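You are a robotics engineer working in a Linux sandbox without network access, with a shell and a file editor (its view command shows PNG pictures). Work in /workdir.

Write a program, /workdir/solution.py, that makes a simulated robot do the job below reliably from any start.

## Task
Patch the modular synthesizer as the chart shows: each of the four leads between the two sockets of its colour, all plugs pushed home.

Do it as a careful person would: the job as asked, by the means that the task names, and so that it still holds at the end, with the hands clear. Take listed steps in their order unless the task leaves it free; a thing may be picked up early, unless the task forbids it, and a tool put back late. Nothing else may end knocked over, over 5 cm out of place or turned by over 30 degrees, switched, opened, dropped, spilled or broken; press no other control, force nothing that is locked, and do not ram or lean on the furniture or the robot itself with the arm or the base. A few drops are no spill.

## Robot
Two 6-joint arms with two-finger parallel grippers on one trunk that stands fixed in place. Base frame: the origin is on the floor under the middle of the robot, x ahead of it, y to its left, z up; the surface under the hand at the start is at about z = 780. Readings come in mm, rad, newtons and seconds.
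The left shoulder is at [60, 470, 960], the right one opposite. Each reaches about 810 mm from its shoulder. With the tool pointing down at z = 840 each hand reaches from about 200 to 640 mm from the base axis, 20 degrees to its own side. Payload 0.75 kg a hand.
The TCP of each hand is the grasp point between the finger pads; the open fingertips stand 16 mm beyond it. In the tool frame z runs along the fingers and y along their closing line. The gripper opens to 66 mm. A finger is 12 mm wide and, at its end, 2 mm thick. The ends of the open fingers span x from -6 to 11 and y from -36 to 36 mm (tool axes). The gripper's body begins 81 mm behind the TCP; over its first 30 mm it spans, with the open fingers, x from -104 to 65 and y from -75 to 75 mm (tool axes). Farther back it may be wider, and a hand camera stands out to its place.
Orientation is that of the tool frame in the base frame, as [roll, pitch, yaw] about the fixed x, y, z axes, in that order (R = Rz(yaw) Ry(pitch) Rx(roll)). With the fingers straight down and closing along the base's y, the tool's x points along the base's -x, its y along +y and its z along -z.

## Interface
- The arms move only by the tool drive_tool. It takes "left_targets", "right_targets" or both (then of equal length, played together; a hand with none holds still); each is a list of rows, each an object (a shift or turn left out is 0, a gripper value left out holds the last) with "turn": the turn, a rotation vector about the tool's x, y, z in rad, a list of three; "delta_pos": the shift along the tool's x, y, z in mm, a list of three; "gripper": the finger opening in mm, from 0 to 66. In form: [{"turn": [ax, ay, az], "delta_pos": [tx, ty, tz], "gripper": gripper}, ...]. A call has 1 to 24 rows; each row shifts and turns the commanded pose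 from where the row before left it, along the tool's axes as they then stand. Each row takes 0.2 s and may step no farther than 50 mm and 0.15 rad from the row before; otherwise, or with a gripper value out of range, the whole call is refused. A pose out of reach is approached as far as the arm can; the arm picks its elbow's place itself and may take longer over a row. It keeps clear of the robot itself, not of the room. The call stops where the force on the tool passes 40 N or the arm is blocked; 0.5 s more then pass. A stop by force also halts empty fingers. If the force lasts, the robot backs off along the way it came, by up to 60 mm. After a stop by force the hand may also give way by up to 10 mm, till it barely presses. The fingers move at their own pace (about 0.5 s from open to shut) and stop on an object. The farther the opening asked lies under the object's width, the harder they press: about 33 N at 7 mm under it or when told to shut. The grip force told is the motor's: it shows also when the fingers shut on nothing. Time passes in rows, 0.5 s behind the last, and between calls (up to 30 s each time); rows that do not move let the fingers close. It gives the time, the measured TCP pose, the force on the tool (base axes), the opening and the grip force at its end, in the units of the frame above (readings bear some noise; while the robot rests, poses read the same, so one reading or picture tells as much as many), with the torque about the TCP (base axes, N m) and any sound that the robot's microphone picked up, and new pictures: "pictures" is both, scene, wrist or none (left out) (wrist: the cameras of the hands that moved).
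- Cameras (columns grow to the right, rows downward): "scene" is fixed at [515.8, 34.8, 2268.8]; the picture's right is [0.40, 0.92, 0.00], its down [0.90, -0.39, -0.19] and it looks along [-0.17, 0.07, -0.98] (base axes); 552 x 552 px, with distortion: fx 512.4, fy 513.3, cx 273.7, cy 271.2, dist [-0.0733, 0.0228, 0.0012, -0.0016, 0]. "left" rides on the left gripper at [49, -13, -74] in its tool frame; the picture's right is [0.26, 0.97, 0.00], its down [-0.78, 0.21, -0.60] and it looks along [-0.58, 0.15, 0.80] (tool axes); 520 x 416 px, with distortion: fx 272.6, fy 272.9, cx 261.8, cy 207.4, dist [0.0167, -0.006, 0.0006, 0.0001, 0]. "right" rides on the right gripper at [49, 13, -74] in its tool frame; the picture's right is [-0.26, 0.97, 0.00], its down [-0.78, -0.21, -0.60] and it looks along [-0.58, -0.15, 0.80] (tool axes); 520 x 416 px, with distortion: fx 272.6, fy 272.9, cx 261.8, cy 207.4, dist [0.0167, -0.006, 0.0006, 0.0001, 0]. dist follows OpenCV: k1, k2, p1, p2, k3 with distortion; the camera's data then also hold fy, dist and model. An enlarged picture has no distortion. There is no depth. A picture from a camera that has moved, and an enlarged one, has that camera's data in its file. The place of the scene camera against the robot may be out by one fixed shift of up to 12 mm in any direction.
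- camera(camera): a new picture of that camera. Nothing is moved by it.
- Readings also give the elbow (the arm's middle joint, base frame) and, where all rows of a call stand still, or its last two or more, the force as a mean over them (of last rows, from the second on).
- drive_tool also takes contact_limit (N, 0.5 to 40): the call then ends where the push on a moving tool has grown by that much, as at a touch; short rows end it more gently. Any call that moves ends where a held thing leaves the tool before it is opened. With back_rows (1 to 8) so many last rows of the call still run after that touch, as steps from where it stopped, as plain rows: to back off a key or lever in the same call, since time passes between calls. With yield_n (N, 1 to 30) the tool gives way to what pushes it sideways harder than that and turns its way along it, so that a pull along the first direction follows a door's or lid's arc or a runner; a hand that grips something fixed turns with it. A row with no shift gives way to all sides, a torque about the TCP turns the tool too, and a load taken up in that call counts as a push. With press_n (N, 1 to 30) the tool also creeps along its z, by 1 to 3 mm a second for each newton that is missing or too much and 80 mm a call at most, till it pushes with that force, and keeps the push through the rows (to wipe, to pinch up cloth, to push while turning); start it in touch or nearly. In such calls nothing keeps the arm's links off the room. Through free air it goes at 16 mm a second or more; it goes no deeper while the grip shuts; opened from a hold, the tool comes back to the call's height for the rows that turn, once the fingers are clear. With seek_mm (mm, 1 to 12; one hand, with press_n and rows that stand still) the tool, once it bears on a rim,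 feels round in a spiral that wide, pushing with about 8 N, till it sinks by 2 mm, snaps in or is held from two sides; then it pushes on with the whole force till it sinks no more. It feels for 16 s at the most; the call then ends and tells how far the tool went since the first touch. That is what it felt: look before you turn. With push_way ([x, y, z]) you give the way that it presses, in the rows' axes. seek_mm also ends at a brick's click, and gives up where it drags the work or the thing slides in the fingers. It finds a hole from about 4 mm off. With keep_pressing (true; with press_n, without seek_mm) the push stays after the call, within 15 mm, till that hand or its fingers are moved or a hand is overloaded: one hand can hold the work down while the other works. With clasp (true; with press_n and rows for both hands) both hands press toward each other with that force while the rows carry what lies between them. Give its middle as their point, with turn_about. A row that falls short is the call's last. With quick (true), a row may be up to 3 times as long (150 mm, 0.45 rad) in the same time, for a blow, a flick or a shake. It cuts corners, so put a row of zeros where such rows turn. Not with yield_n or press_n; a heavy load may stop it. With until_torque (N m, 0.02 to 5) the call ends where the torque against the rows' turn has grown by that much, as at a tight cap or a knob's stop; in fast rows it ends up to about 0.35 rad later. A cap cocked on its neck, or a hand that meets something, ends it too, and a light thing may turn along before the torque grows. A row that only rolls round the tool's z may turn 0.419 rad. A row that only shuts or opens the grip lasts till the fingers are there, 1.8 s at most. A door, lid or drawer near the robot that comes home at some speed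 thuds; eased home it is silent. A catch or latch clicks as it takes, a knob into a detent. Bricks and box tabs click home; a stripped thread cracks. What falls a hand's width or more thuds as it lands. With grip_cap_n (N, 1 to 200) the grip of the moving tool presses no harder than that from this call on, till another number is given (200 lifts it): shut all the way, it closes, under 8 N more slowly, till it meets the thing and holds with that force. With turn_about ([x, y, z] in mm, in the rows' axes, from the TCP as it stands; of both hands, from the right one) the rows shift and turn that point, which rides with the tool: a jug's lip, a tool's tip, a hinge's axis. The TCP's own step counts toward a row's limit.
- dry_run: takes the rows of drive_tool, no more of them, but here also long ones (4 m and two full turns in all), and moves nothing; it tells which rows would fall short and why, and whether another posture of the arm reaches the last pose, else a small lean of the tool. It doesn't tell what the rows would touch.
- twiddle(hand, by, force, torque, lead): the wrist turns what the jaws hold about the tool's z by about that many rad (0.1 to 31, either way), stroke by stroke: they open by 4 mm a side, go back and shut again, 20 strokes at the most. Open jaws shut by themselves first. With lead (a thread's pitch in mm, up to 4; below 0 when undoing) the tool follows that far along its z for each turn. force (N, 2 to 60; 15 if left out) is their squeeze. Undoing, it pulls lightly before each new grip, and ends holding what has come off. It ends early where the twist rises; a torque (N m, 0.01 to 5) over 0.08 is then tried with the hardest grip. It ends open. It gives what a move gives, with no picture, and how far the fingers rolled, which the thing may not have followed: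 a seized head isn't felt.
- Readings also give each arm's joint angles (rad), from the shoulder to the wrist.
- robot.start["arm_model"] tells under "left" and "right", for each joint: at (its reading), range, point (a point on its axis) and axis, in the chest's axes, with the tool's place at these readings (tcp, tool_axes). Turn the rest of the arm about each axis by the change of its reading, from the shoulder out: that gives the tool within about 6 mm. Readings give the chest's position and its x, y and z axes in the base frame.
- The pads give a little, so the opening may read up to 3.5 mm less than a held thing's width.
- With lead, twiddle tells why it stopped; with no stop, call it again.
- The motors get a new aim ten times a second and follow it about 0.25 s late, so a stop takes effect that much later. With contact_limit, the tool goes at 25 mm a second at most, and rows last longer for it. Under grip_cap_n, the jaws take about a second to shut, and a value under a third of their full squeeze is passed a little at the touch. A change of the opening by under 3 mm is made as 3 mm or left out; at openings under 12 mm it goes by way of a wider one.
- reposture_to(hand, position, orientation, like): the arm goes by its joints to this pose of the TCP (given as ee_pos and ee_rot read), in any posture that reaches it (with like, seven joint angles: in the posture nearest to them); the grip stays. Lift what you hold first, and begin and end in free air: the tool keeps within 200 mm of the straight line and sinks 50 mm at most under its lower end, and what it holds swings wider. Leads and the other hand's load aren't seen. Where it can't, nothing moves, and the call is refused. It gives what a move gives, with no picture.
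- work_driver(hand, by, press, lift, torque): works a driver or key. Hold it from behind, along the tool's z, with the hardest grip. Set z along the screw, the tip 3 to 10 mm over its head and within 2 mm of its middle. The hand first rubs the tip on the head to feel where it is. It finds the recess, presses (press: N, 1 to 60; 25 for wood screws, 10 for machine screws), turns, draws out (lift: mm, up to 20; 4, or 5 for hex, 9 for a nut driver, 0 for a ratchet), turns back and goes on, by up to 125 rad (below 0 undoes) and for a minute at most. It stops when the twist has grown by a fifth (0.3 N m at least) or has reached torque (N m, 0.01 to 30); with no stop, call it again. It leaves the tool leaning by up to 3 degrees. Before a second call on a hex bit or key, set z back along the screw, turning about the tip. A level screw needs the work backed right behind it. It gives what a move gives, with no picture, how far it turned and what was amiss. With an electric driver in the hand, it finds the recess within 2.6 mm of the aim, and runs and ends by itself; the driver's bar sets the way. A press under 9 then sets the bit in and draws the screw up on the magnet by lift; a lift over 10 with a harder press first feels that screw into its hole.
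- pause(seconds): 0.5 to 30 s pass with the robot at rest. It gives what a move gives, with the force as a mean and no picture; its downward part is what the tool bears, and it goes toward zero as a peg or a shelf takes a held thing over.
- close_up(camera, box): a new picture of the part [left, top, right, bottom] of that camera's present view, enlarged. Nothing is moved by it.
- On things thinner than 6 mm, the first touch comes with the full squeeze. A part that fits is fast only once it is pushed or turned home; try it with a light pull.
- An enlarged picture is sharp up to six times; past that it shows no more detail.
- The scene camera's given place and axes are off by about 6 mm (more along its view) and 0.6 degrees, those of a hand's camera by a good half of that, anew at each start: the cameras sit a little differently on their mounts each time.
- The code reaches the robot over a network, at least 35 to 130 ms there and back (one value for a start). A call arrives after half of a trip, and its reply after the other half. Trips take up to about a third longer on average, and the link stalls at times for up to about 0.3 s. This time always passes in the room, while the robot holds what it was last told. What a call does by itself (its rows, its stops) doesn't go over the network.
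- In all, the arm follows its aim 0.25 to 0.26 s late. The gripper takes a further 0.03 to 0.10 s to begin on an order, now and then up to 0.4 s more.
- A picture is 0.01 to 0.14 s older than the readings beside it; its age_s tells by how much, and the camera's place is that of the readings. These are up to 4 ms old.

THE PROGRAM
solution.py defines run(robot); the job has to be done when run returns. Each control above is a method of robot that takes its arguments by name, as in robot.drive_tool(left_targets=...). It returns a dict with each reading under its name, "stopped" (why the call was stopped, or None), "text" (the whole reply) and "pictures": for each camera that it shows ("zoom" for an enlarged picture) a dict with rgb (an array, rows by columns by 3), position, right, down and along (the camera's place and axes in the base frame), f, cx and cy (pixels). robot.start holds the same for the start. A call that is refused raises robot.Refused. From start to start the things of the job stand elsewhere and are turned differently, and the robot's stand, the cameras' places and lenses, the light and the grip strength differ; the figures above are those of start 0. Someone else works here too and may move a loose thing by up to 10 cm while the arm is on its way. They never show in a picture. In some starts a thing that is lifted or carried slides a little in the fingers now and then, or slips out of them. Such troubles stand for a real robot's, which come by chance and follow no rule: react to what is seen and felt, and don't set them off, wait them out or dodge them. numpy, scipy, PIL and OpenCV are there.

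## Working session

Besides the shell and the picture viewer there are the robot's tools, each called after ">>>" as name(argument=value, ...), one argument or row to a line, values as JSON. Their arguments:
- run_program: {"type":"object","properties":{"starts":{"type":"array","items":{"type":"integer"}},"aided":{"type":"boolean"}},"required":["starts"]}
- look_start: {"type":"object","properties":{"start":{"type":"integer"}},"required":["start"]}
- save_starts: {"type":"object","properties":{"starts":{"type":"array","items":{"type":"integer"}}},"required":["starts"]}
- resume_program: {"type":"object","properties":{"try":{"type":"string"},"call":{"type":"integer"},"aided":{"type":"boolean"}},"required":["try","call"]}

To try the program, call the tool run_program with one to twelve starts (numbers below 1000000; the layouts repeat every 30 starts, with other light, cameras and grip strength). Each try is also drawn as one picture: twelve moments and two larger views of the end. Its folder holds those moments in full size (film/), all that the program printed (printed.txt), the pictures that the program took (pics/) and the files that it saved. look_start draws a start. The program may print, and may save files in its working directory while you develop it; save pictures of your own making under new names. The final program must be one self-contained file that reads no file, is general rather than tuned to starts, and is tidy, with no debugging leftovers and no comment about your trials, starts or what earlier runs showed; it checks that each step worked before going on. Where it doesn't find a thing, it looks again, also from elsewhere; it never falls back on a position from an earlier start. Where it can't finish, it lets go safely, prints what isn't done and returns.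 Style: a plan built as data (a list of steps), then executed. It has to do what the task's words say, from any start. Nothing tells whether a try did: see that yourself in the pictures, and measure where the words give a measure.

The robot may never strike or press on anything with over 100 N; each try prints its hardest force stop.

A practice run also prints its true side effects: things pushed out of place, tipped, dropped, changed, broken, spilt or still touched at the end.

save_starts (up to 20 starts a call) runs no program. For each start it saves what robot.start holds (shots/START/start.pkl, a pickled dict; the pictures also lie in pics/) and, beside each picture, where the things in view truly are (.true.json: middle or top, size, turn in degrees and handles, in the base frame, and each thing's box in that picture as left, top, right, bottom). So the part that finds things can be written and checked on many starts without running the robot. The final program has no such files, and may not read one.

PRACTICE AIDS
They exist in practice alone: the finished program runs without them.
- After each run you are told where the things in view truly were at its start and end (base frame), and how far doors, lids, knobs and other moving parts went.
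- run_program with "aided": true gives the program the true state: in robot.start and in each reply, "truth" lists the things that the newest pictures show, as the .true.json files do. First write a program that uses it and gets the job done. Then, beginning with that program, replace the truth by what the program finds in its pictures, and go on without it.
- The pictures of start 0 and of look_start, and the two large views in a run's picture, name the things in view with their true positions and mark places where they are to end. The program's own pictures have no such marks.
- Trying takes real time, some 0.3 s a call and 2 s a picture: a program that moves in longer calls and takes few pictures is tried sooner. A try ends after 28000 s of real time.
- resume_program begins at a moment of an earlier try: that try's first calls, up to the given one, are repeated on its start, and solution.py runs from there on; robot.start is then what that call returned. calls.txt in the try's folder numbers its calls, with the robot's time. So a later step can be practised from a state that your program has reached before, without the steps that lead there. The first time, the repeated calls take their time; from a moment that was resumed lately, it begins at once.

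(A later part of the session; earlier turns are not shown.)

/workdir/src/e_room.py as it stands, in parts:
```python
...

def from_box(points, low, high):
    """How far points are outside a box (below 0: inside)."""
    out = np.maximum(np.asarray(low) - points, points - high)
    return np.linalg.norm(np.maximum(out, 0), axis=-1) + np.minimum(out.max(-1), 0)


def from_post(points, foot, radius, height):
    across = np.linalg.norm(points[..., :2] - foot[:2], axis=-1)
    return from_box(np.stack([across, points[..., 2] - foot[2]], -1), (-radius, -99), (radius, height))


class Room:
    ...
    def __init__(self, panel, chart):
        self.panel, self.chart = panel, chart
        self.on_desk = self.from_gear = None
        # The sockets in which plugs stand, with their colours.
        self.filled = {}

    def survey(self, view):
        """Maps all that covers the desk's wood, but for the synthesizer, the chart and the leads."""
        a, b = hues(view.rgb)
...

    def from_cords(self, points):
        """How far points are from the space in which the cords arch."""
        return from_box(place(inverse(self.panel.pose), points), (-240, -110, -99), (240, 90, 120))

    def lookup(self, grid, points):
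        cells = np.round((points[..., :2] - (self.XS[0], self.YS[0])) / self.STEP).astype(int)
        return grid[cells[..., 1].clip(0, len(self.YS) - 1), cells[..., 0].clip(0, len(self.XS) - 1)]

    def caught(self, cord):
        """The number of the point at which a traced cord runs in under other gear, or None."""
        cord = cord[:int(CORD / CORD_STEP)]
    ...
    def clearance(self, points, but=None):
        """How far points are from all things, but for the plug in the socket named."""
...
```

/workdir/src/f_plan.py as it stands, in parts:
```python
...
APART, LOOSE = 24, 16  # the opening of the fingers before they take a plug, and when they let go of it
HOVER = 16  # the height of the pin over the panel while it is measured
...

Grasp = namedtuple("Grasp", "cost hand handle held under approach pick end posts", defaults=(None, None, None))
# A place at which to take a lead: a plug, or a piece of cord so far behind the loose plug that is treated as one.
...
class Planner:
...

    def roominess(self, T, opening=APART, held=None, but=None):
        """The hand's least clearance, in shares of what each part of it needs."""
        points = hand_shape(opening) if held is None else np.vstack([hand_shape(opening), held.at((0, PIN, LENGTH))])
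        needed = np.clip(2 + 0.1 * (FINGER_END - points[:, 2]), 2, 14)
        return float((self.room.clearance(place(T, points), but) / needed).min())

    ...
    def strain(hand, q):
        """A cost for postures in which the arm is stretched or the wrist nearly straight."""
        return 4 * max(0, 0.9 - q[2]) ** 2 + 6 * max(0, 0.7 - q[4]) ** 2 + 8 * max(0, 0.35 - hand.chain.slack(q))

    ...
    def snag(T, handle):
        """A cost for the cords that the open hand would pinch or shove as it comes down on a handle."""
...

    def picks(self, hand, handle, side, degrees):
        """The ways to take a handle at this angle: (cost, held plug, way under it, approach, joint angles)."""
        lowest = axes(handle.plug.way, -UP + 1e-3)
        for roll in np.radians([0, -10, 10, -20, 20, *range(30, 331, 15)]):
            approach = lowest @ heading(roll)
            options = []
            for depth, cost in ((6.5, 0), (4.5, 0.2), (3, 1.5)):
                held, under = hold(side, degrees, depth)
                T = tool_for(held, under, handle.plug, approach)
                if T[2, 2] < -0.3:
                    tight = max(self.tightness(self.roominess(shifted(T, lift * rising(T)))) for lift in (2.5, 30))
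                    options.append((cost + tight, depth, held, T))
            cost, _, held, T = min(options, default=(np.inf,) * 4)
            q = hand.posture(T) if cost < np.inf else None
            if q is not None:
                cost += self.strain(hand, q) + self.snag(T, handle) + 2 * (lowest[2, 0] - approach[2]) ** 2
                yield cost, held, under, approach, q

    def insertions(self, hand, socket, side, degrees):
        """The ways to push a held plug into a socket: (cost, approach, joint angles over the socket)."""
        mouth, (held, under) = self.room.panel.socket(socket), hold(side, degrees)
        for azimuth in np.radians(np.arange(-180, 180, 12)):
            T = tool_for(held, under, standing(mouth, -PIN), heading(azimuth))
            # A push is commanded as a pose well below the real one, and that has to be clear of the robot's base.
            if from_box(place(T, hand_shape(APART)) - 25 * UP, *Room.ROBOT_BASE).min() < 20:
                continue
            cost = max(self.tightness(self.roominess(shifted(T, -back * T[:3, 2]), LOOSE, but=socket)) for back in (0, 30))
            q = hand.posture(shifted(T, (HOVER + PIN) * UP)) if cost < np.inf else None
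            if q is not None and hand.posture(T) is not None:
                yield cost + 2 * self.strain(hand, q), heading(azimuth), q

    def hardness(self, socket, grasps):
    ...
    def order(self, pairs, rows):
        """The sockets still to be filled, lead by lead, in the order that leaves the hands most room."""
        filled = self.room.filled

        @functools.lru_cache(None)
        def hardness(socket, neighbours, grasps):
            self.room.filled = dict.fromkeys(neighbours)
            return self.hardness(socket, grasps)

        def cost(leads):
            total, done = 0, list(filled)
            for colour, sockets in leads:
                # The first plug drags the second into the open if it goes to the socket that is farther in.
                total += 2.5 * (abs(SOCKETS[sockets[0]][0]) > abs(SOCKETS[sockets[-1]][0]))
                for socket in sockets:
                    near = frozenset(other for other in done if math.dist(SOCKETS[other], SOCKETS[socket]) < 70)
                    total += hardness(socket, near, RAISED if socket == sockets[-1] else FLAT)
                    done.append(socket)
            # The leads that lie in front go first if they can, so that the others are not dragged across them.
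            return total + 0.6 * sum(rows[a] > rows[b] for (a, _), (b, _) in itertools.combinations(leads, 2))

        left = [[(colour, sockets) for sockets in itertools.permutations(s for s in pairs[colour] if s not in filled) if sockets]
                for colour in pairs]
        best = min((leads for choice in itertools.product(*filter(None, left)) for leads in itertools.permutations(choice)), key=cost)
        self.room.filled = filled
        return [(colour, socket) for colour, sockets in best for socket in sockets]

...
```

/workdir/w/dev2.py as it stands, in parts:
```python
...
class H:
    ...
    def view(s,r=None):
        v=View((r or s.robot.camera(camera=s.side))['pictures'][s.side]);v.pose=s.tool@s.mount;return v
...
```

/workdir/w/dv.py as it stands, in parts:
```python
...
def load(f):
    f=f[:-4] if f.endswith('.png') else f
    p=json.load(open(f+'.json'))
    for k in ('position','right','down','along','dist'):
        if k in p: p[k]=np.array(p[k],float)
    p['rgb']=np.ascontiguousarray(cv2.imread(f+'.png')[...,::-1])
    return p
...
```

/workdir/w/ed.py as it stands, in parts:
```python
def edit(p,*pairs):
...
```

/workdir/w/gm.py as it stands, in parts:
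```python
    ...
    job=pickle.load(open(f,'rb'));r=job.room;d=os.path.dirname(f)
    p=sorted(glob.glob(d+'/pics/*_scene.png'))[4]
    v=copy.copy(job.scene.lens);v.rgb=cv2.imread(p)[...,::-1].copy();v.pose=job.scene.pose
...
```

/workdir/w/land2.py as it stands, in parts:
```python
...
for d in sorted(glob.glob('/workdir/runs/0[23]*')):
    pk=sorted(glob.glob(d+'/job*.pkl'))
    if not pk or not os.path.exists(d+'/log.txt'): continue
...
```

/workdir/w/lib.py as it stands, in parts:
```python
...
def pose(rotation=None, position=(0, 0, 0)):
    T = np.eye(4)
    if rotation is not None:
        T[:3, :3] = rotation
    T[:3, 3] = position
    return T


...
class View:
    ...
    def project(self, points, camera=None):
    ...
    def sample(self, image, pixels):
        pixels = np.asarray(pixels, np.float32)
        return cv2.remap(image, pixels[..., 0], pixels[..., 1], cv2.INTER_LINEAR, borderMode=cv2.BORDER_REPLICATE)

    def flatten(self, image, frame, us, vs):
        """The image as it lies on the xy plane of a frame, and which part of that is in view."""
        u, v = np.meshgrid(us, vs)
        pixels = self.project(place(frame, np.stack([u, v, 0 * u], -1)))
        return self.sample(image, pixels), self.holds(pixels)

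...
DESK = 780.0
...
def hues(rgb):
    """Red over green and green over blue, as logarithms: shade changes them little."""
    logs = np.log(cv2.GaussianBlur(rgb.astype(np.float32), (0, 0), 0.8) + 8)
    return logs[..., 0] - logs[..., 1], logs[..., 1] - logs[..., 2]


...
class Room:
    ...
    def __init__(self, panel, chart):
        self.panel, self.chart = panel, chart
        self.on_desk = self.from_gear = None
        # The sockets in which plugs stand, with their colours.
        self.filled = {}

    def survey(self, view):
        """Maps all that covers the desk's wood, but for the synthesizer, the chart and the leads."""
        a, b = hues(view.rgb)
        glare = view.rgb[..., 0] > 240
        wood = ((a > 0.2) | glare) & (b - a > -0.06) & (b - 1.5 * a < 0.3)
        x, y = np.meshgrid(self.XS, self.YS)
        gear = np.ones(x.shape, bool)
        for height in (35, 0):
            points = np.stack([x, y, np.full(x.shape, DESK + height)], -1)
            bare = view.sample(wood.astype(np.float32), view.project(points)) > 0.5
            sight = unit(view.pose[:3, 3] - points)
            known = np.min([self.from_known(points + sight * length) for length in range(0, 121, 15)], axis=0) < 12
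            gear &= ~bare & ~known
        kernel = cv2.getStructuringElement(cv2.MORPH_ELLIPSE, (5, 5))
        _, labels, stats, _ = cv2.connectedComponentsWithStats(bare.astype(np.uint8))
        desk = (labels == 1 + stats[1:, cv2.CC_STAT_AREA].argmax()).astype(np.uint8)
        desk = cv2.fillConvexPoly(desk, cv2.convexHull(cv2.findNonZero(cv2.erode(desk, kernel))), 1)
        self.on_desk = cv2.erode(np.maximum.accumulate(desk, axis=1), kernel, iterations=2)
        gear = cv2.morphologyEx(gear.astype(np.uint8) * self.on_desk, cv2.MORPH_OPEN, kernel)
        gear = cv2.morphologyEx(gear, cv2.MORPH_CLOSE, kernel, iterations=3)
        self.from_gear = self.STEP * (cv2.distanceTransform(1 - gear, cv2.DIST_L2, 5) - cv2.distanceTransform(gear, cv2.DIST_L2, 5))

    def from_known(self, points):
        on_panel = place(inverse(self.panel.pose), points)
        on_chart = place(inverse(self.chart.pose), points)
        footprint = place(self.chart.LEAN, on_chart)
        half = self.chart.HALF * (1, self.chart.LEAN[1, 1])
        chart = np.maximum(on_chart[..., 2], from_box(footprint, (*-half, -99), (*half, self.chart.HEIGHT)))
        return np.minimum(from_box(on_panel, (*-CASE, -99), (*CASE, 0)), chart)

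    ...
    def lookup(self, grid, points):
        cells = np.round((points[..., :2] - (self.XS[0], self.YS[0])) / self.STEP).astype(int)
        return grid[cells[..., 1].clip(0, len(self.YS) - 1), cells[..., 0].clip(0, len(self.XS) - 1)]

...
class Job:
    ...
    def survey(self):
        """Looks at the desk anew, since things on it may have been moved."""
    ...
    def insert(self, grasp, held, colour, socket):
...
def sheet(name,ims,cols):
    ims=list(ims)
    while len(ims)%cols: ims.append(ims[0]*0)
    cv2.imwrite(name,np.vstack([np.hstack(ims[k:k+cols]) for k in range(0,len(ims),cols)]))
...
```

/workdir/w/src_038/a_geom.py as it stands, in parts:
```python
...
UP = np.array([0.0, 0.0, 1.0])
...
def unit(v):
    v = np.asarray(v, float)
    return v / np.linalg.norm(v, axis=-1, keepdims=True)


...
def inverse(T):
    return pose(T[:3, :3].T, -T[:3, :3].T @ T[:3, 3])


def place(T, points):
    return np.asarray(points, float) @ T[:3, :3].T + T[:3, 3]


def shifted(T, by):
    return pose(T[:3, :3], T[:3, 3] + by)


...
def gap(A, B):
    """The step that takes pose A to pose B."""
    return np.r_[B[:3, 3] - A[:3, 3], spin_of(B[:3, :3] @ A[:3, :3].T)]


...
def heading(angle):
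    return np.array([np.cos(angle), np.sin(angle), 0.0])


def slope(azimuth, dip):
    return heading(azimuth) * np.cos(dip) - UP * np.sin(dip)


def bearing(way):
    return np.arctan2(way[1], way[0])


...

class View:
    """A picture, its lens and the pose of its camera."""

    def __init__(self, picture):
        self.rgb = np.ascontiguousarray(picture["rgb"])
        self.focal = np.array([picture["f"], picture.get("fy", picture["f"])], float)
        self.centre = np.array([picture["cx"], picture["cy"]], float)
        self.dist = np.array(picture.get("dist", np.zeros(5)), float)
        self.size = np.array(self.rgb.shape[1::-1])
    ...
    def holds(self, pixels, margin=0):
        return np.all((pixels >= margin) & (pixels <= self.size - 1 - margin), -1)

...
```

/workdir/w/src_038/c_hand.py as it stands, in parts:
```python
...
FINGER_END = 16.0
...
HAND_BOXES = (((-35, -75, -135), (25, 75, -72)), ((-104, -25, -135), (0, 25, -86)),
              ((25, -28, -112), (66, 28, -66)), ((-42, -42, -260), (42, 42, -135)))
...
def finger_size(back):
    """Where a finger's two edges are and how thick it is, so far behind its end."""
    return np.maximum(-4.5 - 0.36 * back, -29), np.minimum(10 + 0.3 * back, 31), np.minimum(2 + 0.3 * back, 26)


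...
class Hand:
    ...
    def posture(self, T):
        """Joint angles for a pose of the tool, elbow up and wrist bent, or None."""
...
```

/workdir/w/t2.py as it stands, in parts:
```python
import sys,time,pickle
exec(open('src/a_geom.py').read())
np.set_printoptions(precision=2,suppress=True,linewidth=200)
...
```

View /workdir/w/a.png

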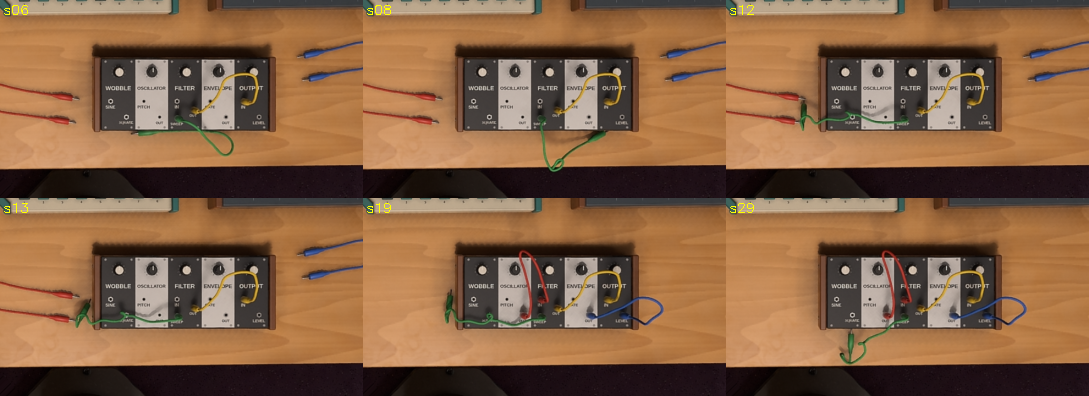

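```bash
cd /workdir/w; cat ed.py; cat > /tmp/e1.py <<'E'
import sys;sys.path.insert(0,'/workdir/w')
from ed import edit
edit('/workdir/src/e_room.py',
(('        kernel = cv2.getStructuringElement(cv2.MORPH_ELLIPSE, (5, 5))','        self.from_gear = self.STEP'),
'''        kernel = cv2.getStructuringElement(cv2.MORPH_ELLIPSE, (5, 5))
        open_desk = cv2.morphologyEx(bare.astype(np.uint8), cv2.MORPH_OPEN, kernel, iterations=2)
        edge = np.median(self.XS[open_desk[abs(self.YS) < 450].argmax(1)])
        gear = (gear & (x > edge + 15)).astype(np.uint8)
        # What is no wider than a plug with its shadow is not gear.
        for operation, times in ((cv2.MORPH_OPEN, 1), (cv2.MORPH_CLOSE, 1), (cv2.MORPH_OPEN, 2), (cv2.MORPH_CLOSE, 3)):
            gear = cv2.morphologyEx(gear, operation, kernel, iterations=times)
'''),
('        self.on_desk = self.from_gear = None\n','        self.from_gear = None\n'))
E
python /tmp/e1.py; grep -n "on_desk" ../src/*; sed -n '/def survey/,/def from_known/p' ../src/e_room.py; sh mk.sh
cat > gm2.py <<'E'
import sys,glob,json;sys.path.insert(0,'/workdir/w')
from lib import *
ims=[]
for d in sorted(glob.glob('/workdir/runs/03[38]_*')):
    job=pickle.load(open(sorted(glob.glob(d+'/job*.pkl'))[0],'rb'));r=job.room;out=set()
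    for n,p in enumerate(sorted(glob.glob(d+'/pics/*_scene.png'))[3:14]):
        v=copy.copy(job.scene.lens);v.rgb=cv2.imread(p)[...,::-1].copy();v.pose=job.scene.pose
        r.survey(v);g=(r.from_gear<0).astype(np.uint8)
        _,lab,st,c=cv2.connectedComponentsWithStats(g)
        for s,cc in zip(st[1:],c[1:]):
            x,y=r.XS[0]+4*cc[0],r.YS[0]+4*cc[1]
            if abs(y)<560 and r.XS[s[0]]<520: out.add((round(x,-1),round(y,-1),int(round(s[4]*16,-3))))
        if n==1:
            us,vs=np.arange(170,800,3.),np.arange(-560,700,3.)
            im,_=v.flatten(v.rgb,pose(position=(0,0,DESK)),us,vs)
            x,y=np.meshgrid(us,vs);g=(r.lookup(r.from_gear,np.stack([x,y],-1))<0).astype(np.uint8)
            im=im.copy();im[cv2.morphologyEx(g,cv2.MORPH_GRADIENT,np.ones((2,2),np.uint8))>0]=(255,0,255)
            ims.append(np.ascontiguousarray(np.transpose(im,(1,0,2))[::-1,::-1,::-1]));cv2.putText(ims[-1],d[-11:],(2,200),0,.5,(0,255,255))
    print(d[-11:],[tuple(map(int,o)) for o in out])
sheet('/workdir/w/a.png',ims[1:],3)
E
cd /tmp; python /workdir/w/gm2.py
```

```text
def edit(p,*pairs):
    p='/workdir/'+p;s=open(p).read()
    for a,b in pairs:
        if isinstance(a,tuple):
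            i=s.index(a[0]);j=s.index(a[1],i) if a[1] else len(s);s=s[:i]+b+s[j:]
        else:
            assert s.count(a)==1,(s.count(a),a);s=s.replace(a,b)
    open(p,'w').write(s)
../src/e_room.py:74:        self.on_desk = self.from_gear = None
../src/e_room.py:95:        self.on_desk = cv2.erode(np.maximum.accumulate(desk, axis=1), kernel, iterations=2)
../src/e_room.py:96:        gear = cv2.morphologyEx(gear.astype(np.uint8) * self.on_desk, cv2.MORPH_OPEN, kernel)
    def survey(self, view):
        """Maps all that covers the desk's wood, but for the synthesizer, the chart and the leads."""
        a, b = hues(view.rgb)
        glare = view.rgb[..., 0] > 240
        wood = ((a > 0.2) | glare) & (b - a > -0.06) & (b - 1.5 * a < 0.3)
        x, y = np.meshgrid(self.XS, self.YS)
        gear = np.ones(x.shape, bool)
        for height in (35, 0):
            points = np.stack([x, y, np.full(x.shape, DESK + height)], -1)
            bare = view.sample(wood.astype(np.float32), view.project(points)) > 0.5
            sight = unit(view.pose[:3, 3] - points)
            known = np.min([self.from_known(points + sight * length) for length in range(0, 121, 15)], axis=0) < 12
            gear &= ~bare & ~known
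        kernel = cv2.getStructuringElement(cv2.MORPH_ELLIPSE, (5, 5))
        _, labels, stats, _ = cv2.connectedComponentsWithStats(bare.astype(np.uint8))
        desk = (labels == 1 + stats[1:, cv2.CC_STAT_AREA].argmax()).astype(np.uint8)
        desk = cv2.fillConvexPoly(desk, cv2.convexHull(cv2.findNonZero(cv2.erode(desk, kernel))), 1)
        self.on_desk = cv2.erode(np.maximum.accumulate(desk, axis=1), kernel, iterations=2)
        gear = cv2.morphologyEx(gear.astype(np.uint8) * self.on_desk, cv2.MORPH_OPEN, kernel)
        gear = cv2.morphologyEx(gear, cv2.MORPH_CLOSE, kernel, iterations=3)
        self.from_gear = self.STEP * (cv2.distanceTransform(1 - gear, cv2.DIST_L2, 5) - cv2.distanceTransform(gear, cv2.DIST_L2, 5))

    def from_known(self, points):
/033_start1 [(420, 280, 0), (240, 250, 9000), (240, 240, 7000), (240, -140, 14000), (240, -140, 13000), (240, 270, 12000), (250, 240, 7000), (240, -80, 6000), (250, 240, 6000), (240, 260, 10000), (250, 230, 5000), (240, -100, 9000), (240, -130, 12000), (230, -80, 9000), (240, -60, 5000), (240, -90, 8000), (240, -90, 7000)]
033_start10 [(240, -420, 70000), (230, 330, 99000), (230, 330, 98000), (520, 80, 0), (230, 330, 100000), (240, -420, 74000), (240, -420, 73000), (220, 330, 101000), (240, -420, 72000), (240, -420, 71000)]
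033_start11 [(310, 180, 9000), (320, -270, 16000), (310, -260, 16000), (320, -270, 15000), (310, -280, 17000), (310, 190, 13000), (310, 190, 12000), (310, 190, 11000), (320, -260, 14000), (310, 190, 10000), (310, 170, 8000), (310, 180, 10000), (310, -280, 19000), (320, -250, 13000)]
/033_start3 [(280, -350, 66000), (280, -350, 65000), (280, -350, 64000), (290, -340, 62000), (260, 270, 107000), (290, -340, 61000), (260, 270, 106000), (270, 30, 176000), (280, -340, 66000), (280, -330, 64000), (280, -360, 69000)]
/033_start4 [(710, -220, 151000), (190, 390, 8000), (200, -140, 6000), (190, 410, 8000), (560, 540, 22000), (190, 360, 5000), (190, 390, 7000), (190, 340, 5000), (190, 380, 7000), (200, -120, 5000), (190, 380, 6000), (200, -130, 5000), (590, 230, 57000), (590, 220, 57000), (710, -220, 152000), (200, -50, 2000), (190, 400, 8000), (190, 400, 7000)]
/033_start6 [(250, -20, 89000), (250, -210, 53000), (250, 280, 37000)]
/033_start7 [(720, -490, 206000), (650, 490, 55000), (600, 30, 46000), (700, -550, 260000), (700, -550, 259000), (700, -550, 258000), (660, 490, 55000), (650, 500, 59000), (600, 40, 45000), (700, -550, 263000), (700, -550, 261000), (650, 490, 57000), (650, 490, 56000)]
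/033_start8 []
038_start12 [(240, -380, 37000), (220, 160, 125000), (220, 170, 123000), (210, 420, 81000), (590, 510, 22000), (240, -380, 38000), (240, -390, 35000), (220, 150, 124000), (230, -370, 38000), (200, 430, 79000), (600, 500, 21000), (630, 180, 61000), (200, 410, 83000), (250, -20, 0), (590, 500, 21000), (630, 180, 62000), (210, 420, 79000), (220, 150, 126000), (240, -380, 36000), (220, 160, 124000), (590, 500, 22000), (600, 510, 21000), (590, 510, 21000)]
038_start13 [(350, -130, 13000), (340, 240, 11000), (350, -140, 13000), (350, -160, 15000), (340, 220, 8000), (350, -160, 14000), (340, -170, 21000), (340, 240, 10000), (350, -160, 16000), (340, 230, 10000), (350, -110, 9000), (350, -120, 10000), (350, -140, 11000), (340, 230, 9000), (340, 230, 8000), (350, 220, 7000), (350, -150, 13000), (350, -160, 17000)]
038_start15 [(270, -350, 112000), (270, -340, 114000), (270, -340, 113000)]
038_start16 [(230, 220, 9000), (230, 220, 8000), (230, -180, 23000), (230, -170, 20000), (230, 230, 10000), (230, 240, 11000), (230, -190, 22000), (230, 240, 10000)]
038_start17 [(360, 250, 5000), (360, 230, 3000), (360, 0, 3000), (360, 200, 1000), (370, -250, 0), (360, 190, 1000), (360, -40, 8000), (360, -50, 7000)]
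038_start18 [(460, 160, 1000), (500, 220, 1000), (470, 150, 1000), (500, 220, 0)]
038_start19 [(260, 320, 38000), (300, -130, 16000), (270, 120, 0), (300, -130, 21000), (300, -120, 19000), (290, 300, 11000), (300, 280, 5000), (260, 330, 42000), (300, 250, 3000), (300, -150, 22000), (300, -130, 18000), (320, -440, 0), (300, 290, 9000), (300, -80, 9000), (290, 290, 10000), (270, -190, 52000), (300, -30, 4000), (300, -150, 20000), (300, 280, 8000), (280, -200, 51000)]
/038_start8 [(490, 150, 0)]Traceback (most recent call last):
  File "/tmp/e1.py", line 3, in <module>
    edit('/workdir/src/e_room.py',
    ~~~~^^^^^^^^^^^^^^^^^^^^^^^^^^
    (('        kernel = cv2.getStructuringElement(cv2.MORPH_ELLIPSE, (5, 5))','        self.from_gear = self.STEP'),
    ^^^^^^^^^^^^^^^^^^^^^^^^^^^^^^^^^^^^^^^^^^^^^^^^^^^^^^^^^^^^^^^^^^^^^^^^^^^^^^^^^^^^^^^^^^^^^^^^^^^^^^^^^^^^^^^^
    ...<7 lines>...
    '''),
    ^^^^^
    ('        self.on_desk = self.from_gear = None\n','        self.from_gear = None\n'))
    ^^^^^^^^^^^^^^^^^^^^^^^^^^^^^^^^^^^^^^^^^^^^^^^^^^^^^^^^^^^^^^^^^^^^^^^^^^^^^^^^^^^^^
  File "/workdir/w/ed.py", line 2, in edit
    p='/workdir/'+p;s=open(p).read()
                      ~~~~^^^
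FileNotFoundError: [Errno 2] No such file or directory: '/workdir//workdir/src/e_room.py'
```

View /workdir/w/a.png

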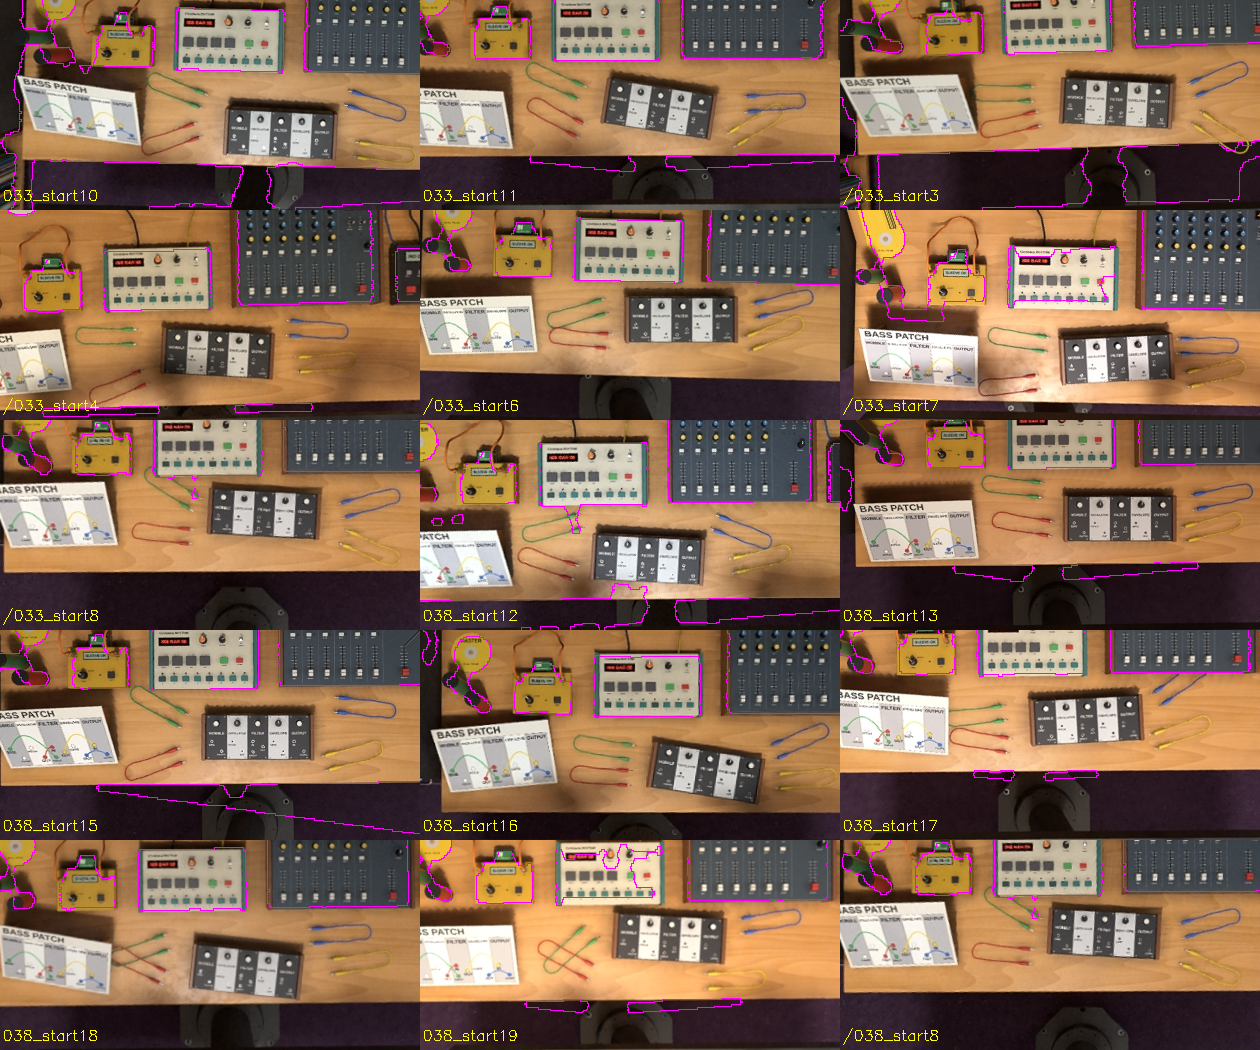

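```bash
cd /workdir/w; sed -i "s#'/workdir/src/e_room.py'#'src/e_room.py'#" /tmp/e1.py; python /tmp/e1.py; sh mk.sh; cat > /tmp/g.py <<'E'
import sys,glob;sys.path.insert(0,'/workdir/w')
from lib import *
for d in ['033_start7','038_start19','038_start12','033_start4','033_start1']:
    d='/workdir/runs/'+d
    job=pickle.load(open(sorted(glob.glob(d+'/job*.pkl'))[0],'rb'));r=job.room
    p=sorted(glob.glob(d+'/pics/*_scene.png'))[4]
    v=copy.copy(job.scene.lens);v.rgb=cv2.imread(p)[...,::-1].copy();v.pose=job.scene.pose
    a,b=hues(v.rgb);x,y=np.meshgrid(r.XS,r.YS);P=np.stack([x,y,0*x+DESK],-1);px=v.project(P)
    A,B,R=(v.sample(i.astype(np.float32),px) for i in (a,b,v.rgb[...,0]))
    c=job.panel.pose[:3,3];free=r.from_known(P)>45
    print(d[-8:])
    for name,m in (('front',(x<c[0]+40)&(x>c[0]-110)&(abs(y-c[1])<330)&free&(R>200)),('drum',(x>c[0]+170)&(x<c[0]+300)&(y-c[1]<280)&(y-c[1]>0)&(R>200)&(A<.15))):
        if m.sum(): print('  ',name,m.sum(),'R',np.percentile(R[m],[5,50,95]),'a',np.percentile(A[m],[0.5,5,50,95]),'b',np.percentile(B[m],[0.5,5,50,95]),'b-a',np.percentile((B-A)[m],[0.5,5,50,95]))
E
cd /tmp; python /tmp/g.py
```

```text
3_start7
   front 1099 R [202.23 234.83 255.  ] a [0.02 0.12 0.24 0.35] b [0.12 0.15 0.24 0.49] b-a [-0.45 -0.09  0.01  0.14]
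   drum 1591 R [213.34 240.44 250.01] a [0.02 0.06 0.07 0.08] b [0.08 0.1  0.12 0.12] b-a [0.01 0.03 0.05 0.05]
_start19
   front 2133 R [215.77 249.23 255.  ] a [0.16 0.22 0.33 0.38] b [0.27 0.37 0.49 0.58] b-a [-0.26  0.    0.17  0.27]
   drum 1346 R [209.99 241.77 249.71] a [0.02 0.09 0.1  0.11] b [0.15 0.17 0.19 0.2 ] b-a [0.05 0.07 0.09 0.1 ]
_start12
   front 690 R [201.6  217.38 231.9 ] a [0.16 0.23 0.25 0.28] b [0.21 0.31 0.34 0.42] b-a [-0.02  0.03  0.1   0.16]
   drum 1270 R [202.21 214.57 221.74] a [-0.05 -0.01  0.02  0.03] b [0.06 0.07 0.09 0.09] b-a [-0.03  0.05  0.07  0.09]
3_start4
   front 201 R [200.42 205.75 215.23] a [0.21 0.26 0.34 0.35] b [0.31 0.51 0.54 0.84] b-a [0.15 0.19 0.2  0.57]
   drum 517 R [200.22 202.62 207.21] a [0.07 0.08 0.09 0.09] b [0.15 0.18 0.2  0.2 ] b-a [0.06 0.09 0.11 0.12]
3_start1
   front 1685 R [204.07 232.83 250.97] a [0.17 0.19 0.28 0.3 ] b [0.13 0.19 0.37 0.43] b-a [-0.21 -0.04  0.09  0.13]
   drum 1430 R [204.7  224.44 233.31] a [0.01 0.03 0.04 0.05] b [0.07 0.09 0.1  0.11] b-a [0.   0.04 0.06 0.07]
```

```bash
cd /workdir/w; cat > /tmp/e1.py <<'E'
import sys;sys.path.insert(0,'/workdir/w')
from ed import edit
edit('src/e_room.py',
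(('        glare = view.rgb','        x, y = np.meshgrid(self.XS'),
'''        brown = (b - a > -0.1) & (b - 1.5 * a < 0.3)
        wood = brown & (a > 0.43 * np.median(a[brown & (a > 0.2) & (view.rgb[..., 0] > 100)]))
'''))
E
python /tmp/e1.py; sh mk.sh; sed -i 's/r.XS\[s\[0\]\]<520/(r.XS[s[0]]<450 or s[4]<500)/' gm2.py; cd /tmp; python /workdir/w/gm2.py
```

```text
/033_start1 []
033_start10 []
033_start11 []
/033_start3 []
/033_start4 [(890, 140, 1000)]
/033_start6 []
/033_start7 [(550, 540, 2000), (550, 530, 1000), (260, 100, 6000), (550, 520, 1000), (260, 100, 5000), (260, 70, 3000)]
/033_start8 []
038_start12 []
038_start13 []
038_start15 []
038_start16 [(870, 410, 6000), (570, 510, 1000)]
038_start17 []
038_start18 []
038_start19 []
/038_start8 []
```

View /workdir/w/a.png

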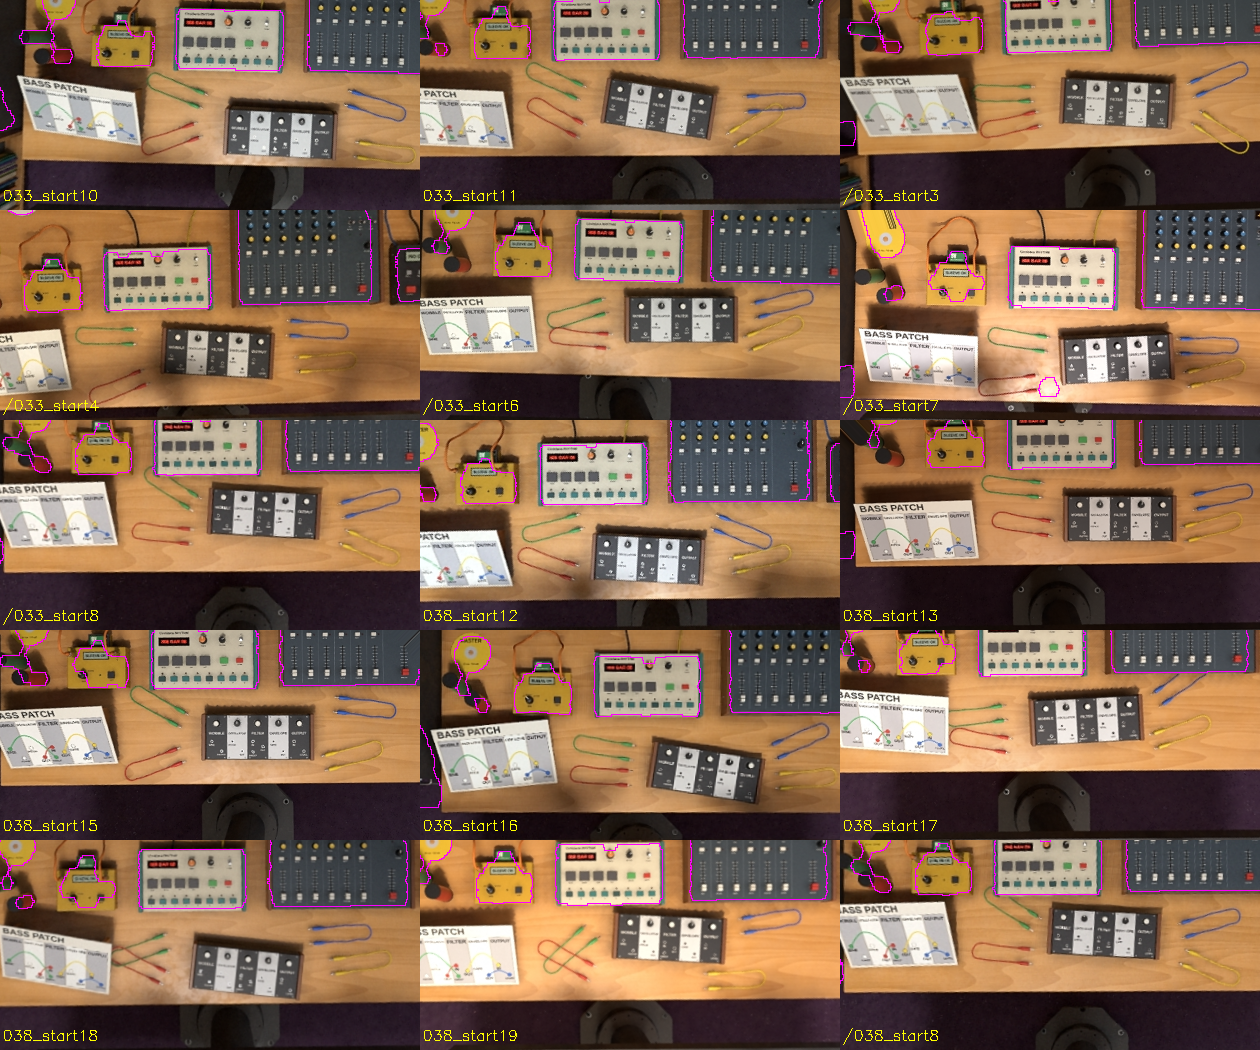

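```bash
cd /workdir/w; cat > /tmp/e1.py <<'E'
import sys;sys.path.insert(0,'/workdir/w')
from ed import edit
edit('src/e_room.py',
(('        brown = (b - a','        x, y = np.meshgrid(self.XS'),
'''        brown, glare = (b - a > -0.1) & (b - 1.5 * a < 0.22), view.rgb[..., 0] > 251
        wood = brown & (glare | (a > 0.43 * np.median(a[brown & (a > 0.2) & (view.rgb[..., 0] > 100)])))
'''),
('''        self.filled = {}
''','''        self.filled = {}
        # Points along the cords that start from these plugs, but for the lead in hand.
        self.cords = np.empty((0, 3))
'''),
(('    def from_cords(self, points):','    def lookup('),
'''    def from_cords(self, points):
        """How far points are from the cords that are known."""
        return cKDTree(self.cords).query(points)[0]

    def from_arches(self, points):
        """How far points are from the space in which cords arch."""
        space = from_box(place(inverse(self.panel.pose), points), (-240, -110, -99), (240, 90, 120))
        return np.minimum(space, self.from_cords(points) - 22)

'''),
(('def from_box(points, low, high):','def from_post('),''))
edit('src/a_geom.py',
('''class View:''','''def from_box(points, low, high):
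    """How far points are outside a box (below 0: inside)."""
    out = np.maximum(np.asarray(low) - points, points - high)
    return np.linalg.norm(np.maximum(out, 0), axis=-1) + np.minimum(out.max(-1), 0)


class View:'''))
edit('src/c_hand.py',
('''@functools.lru_cache(None)
def hand_shape''','''def from_hand(points, opening, held=None):
    """How far points (tool axes) are from the hand and the plug that it holds."""
    low, high, thick = finger_size(np.maximum(FINGER_END - points[..., 2], 0))
    out = opening / 2 + thick
    fingers = np.stack([low, -out, 0 * low - 72], -1), np.stack([high, out, 0 * low + FINGER_END], -1)
    gaps = [from_box(points, *box) for box in (fingers, *HAND_BOXES)]
    if held is not None:
        places = np.clip(MIDDLE - (points - held.middle) @ held.way, 0, LENGTH)
        gaps.append(np.linalg.norm(points - held.at(places), axis=-1) - RADIUS)
    return np.min(gaps, axis=0)


@functools.lru_cache(None)
def hand_shape'''))
edit('src/f_plan.py',
('''    def roominess(self, T, opening=APART, held=None, but=None):
        """The hand's least clearance, in shares of what each part of it needs."""''',
'''    def roominess(self, T, opening=APART, held=None, but=None, spare=0):
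        """The hand's least clearance, less so much to spare, in shares of what each part of it needs."""'''),
('''(self.room.clearance(place(T, points), but) / needed)''','''((self.room.clearance(place(T, points), but) - spare) / needed)'''),
('''    def picks(self, hand, handle, side, degrees):''','''    def shove(self, poses, opening, held=None):
        """A cost for the patched cords that the hand would meet on its way through the poses, and carry along."""
        cords = self.room.cords
        if not len(cords):
            return 0
        local = [place(inverse(T), cords) for T in poses]
        lengths = [np.linalg.norm(gap(A, B) * (1, 1, 1, 80, 80, 80)) for A, B in zip(poses, poses[1:])]
        counts = [1 + int(length / 8) for length in lengths]
        local = np.concatenate([np.linspace(a, b, count + 1)[1:] for a, b, count in zip(local, local[1:], counts)])
        steps = np.repeat(np.divide(lengths, counts), counts)
        carried = 10 + np.minimum(np.cumsum(steps[::-1])[::-1], 70)
        near = np.linalg.norm(local - (0, 0, -100), axis=2) < 175
        touch = np.zeros(near.shape)
        touch[near] = np.clip((7 - from_hand(local[near], opening, held)) / 8, 0, 1)
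        return float(np.sqrt((touch * carried[:, None]).max(0).sum())) / 6

    def lanes(self, T, held, socket):
        """Straight ways to where the hand hovers at T, before it sinks to the socket: (cost, the step back to their start)."""
        back, home = bearing(-T[:3, 2]), shifted(T, -(HOVER + PIN) * UP)
        ways = [(0, 34 * UP), (0, 130 * UP)] + [(0.2 + 0.2 * abs(turn) + length / 500, length * slope(back + turn, -rise))
                                                for length in (75, 120) for turn in (0, -0.8, 0.8) for rise in (0.8, 0.15)]
        for cost, step in ways:
            start = shifted(T, step)
            if not step[:2].any() or self.roominess(start, 10, held, spare=9) > 1 and all(
                    self.roominess(shifted(T, share * step), 10, held) > 1 for share in (0.2, 0.4, 0.65)):
                yield cost + self.shove([shifted(start, 30 * unit(step)), start, T, home], 10, held), step

    def picks(self, hand, handle, side, degrees):'''),
('''                cost += self.strain(hand, q) + self.snag(T, handle) + 2 * (lowest[2, 0] - approach[2]) ** 2
''','''                cost += self.strain(hand, q) + self.snag(T, handle) + 2 * (lowest[2, 0] - approach[2]) ** 2
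                cost += 0.7 * self.shove([shifted(T, 150 * UP), T], APART)
'''),
('''            for depth, cost in ((6.5, 0), (4.5, 0.2), (3, 1.5)):
''','''            for depth, cost in DEPTHS + (CORD_DEPTHS if handle.behind else ()):
'''),
('''Grasp = namedtuple(''','''# How far the fingers may reach past a plug's axis, at what cost. A cord's place is less sure, so they go deeper if they can.
DEPTHS, CORD_DEPTHS = ((6.5, 0), (4.5, 0.2), (3, 1.5)), ((14, -1), (10, -0.6))

Grasp = namedtuple('''),
('''            q = hand.posture(shifted(T, (HOVER + PIN) * UP)) if cost < np.inf else None
            if q is not None and hand.posture(T) is not None:
                yield cost + 2 * self.strain(hand, q), heading(azimuth), q
''','''            hovering = shifted(T, (HOVER + PIN) * UP)
            q = hand.posture(hovering) if cost < np.inf else None
            if q is not None and hand.posture(T) is not None:
                least = np.inf
                for lane, step in self.lanes(hovering, held, socket) if len(self.room.cords) else [(0, UP)]:
                    least = min(least, lane) if np.linalg.norm(step) > 50 else least if len(self.room.cords) else 0
                    if least < 0.5:
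                        break
                yield cost + 2 * self.strain(hand, q) + least, heading(azimuth), q
'''),
)
E
echo
```

```text
(no output)
```

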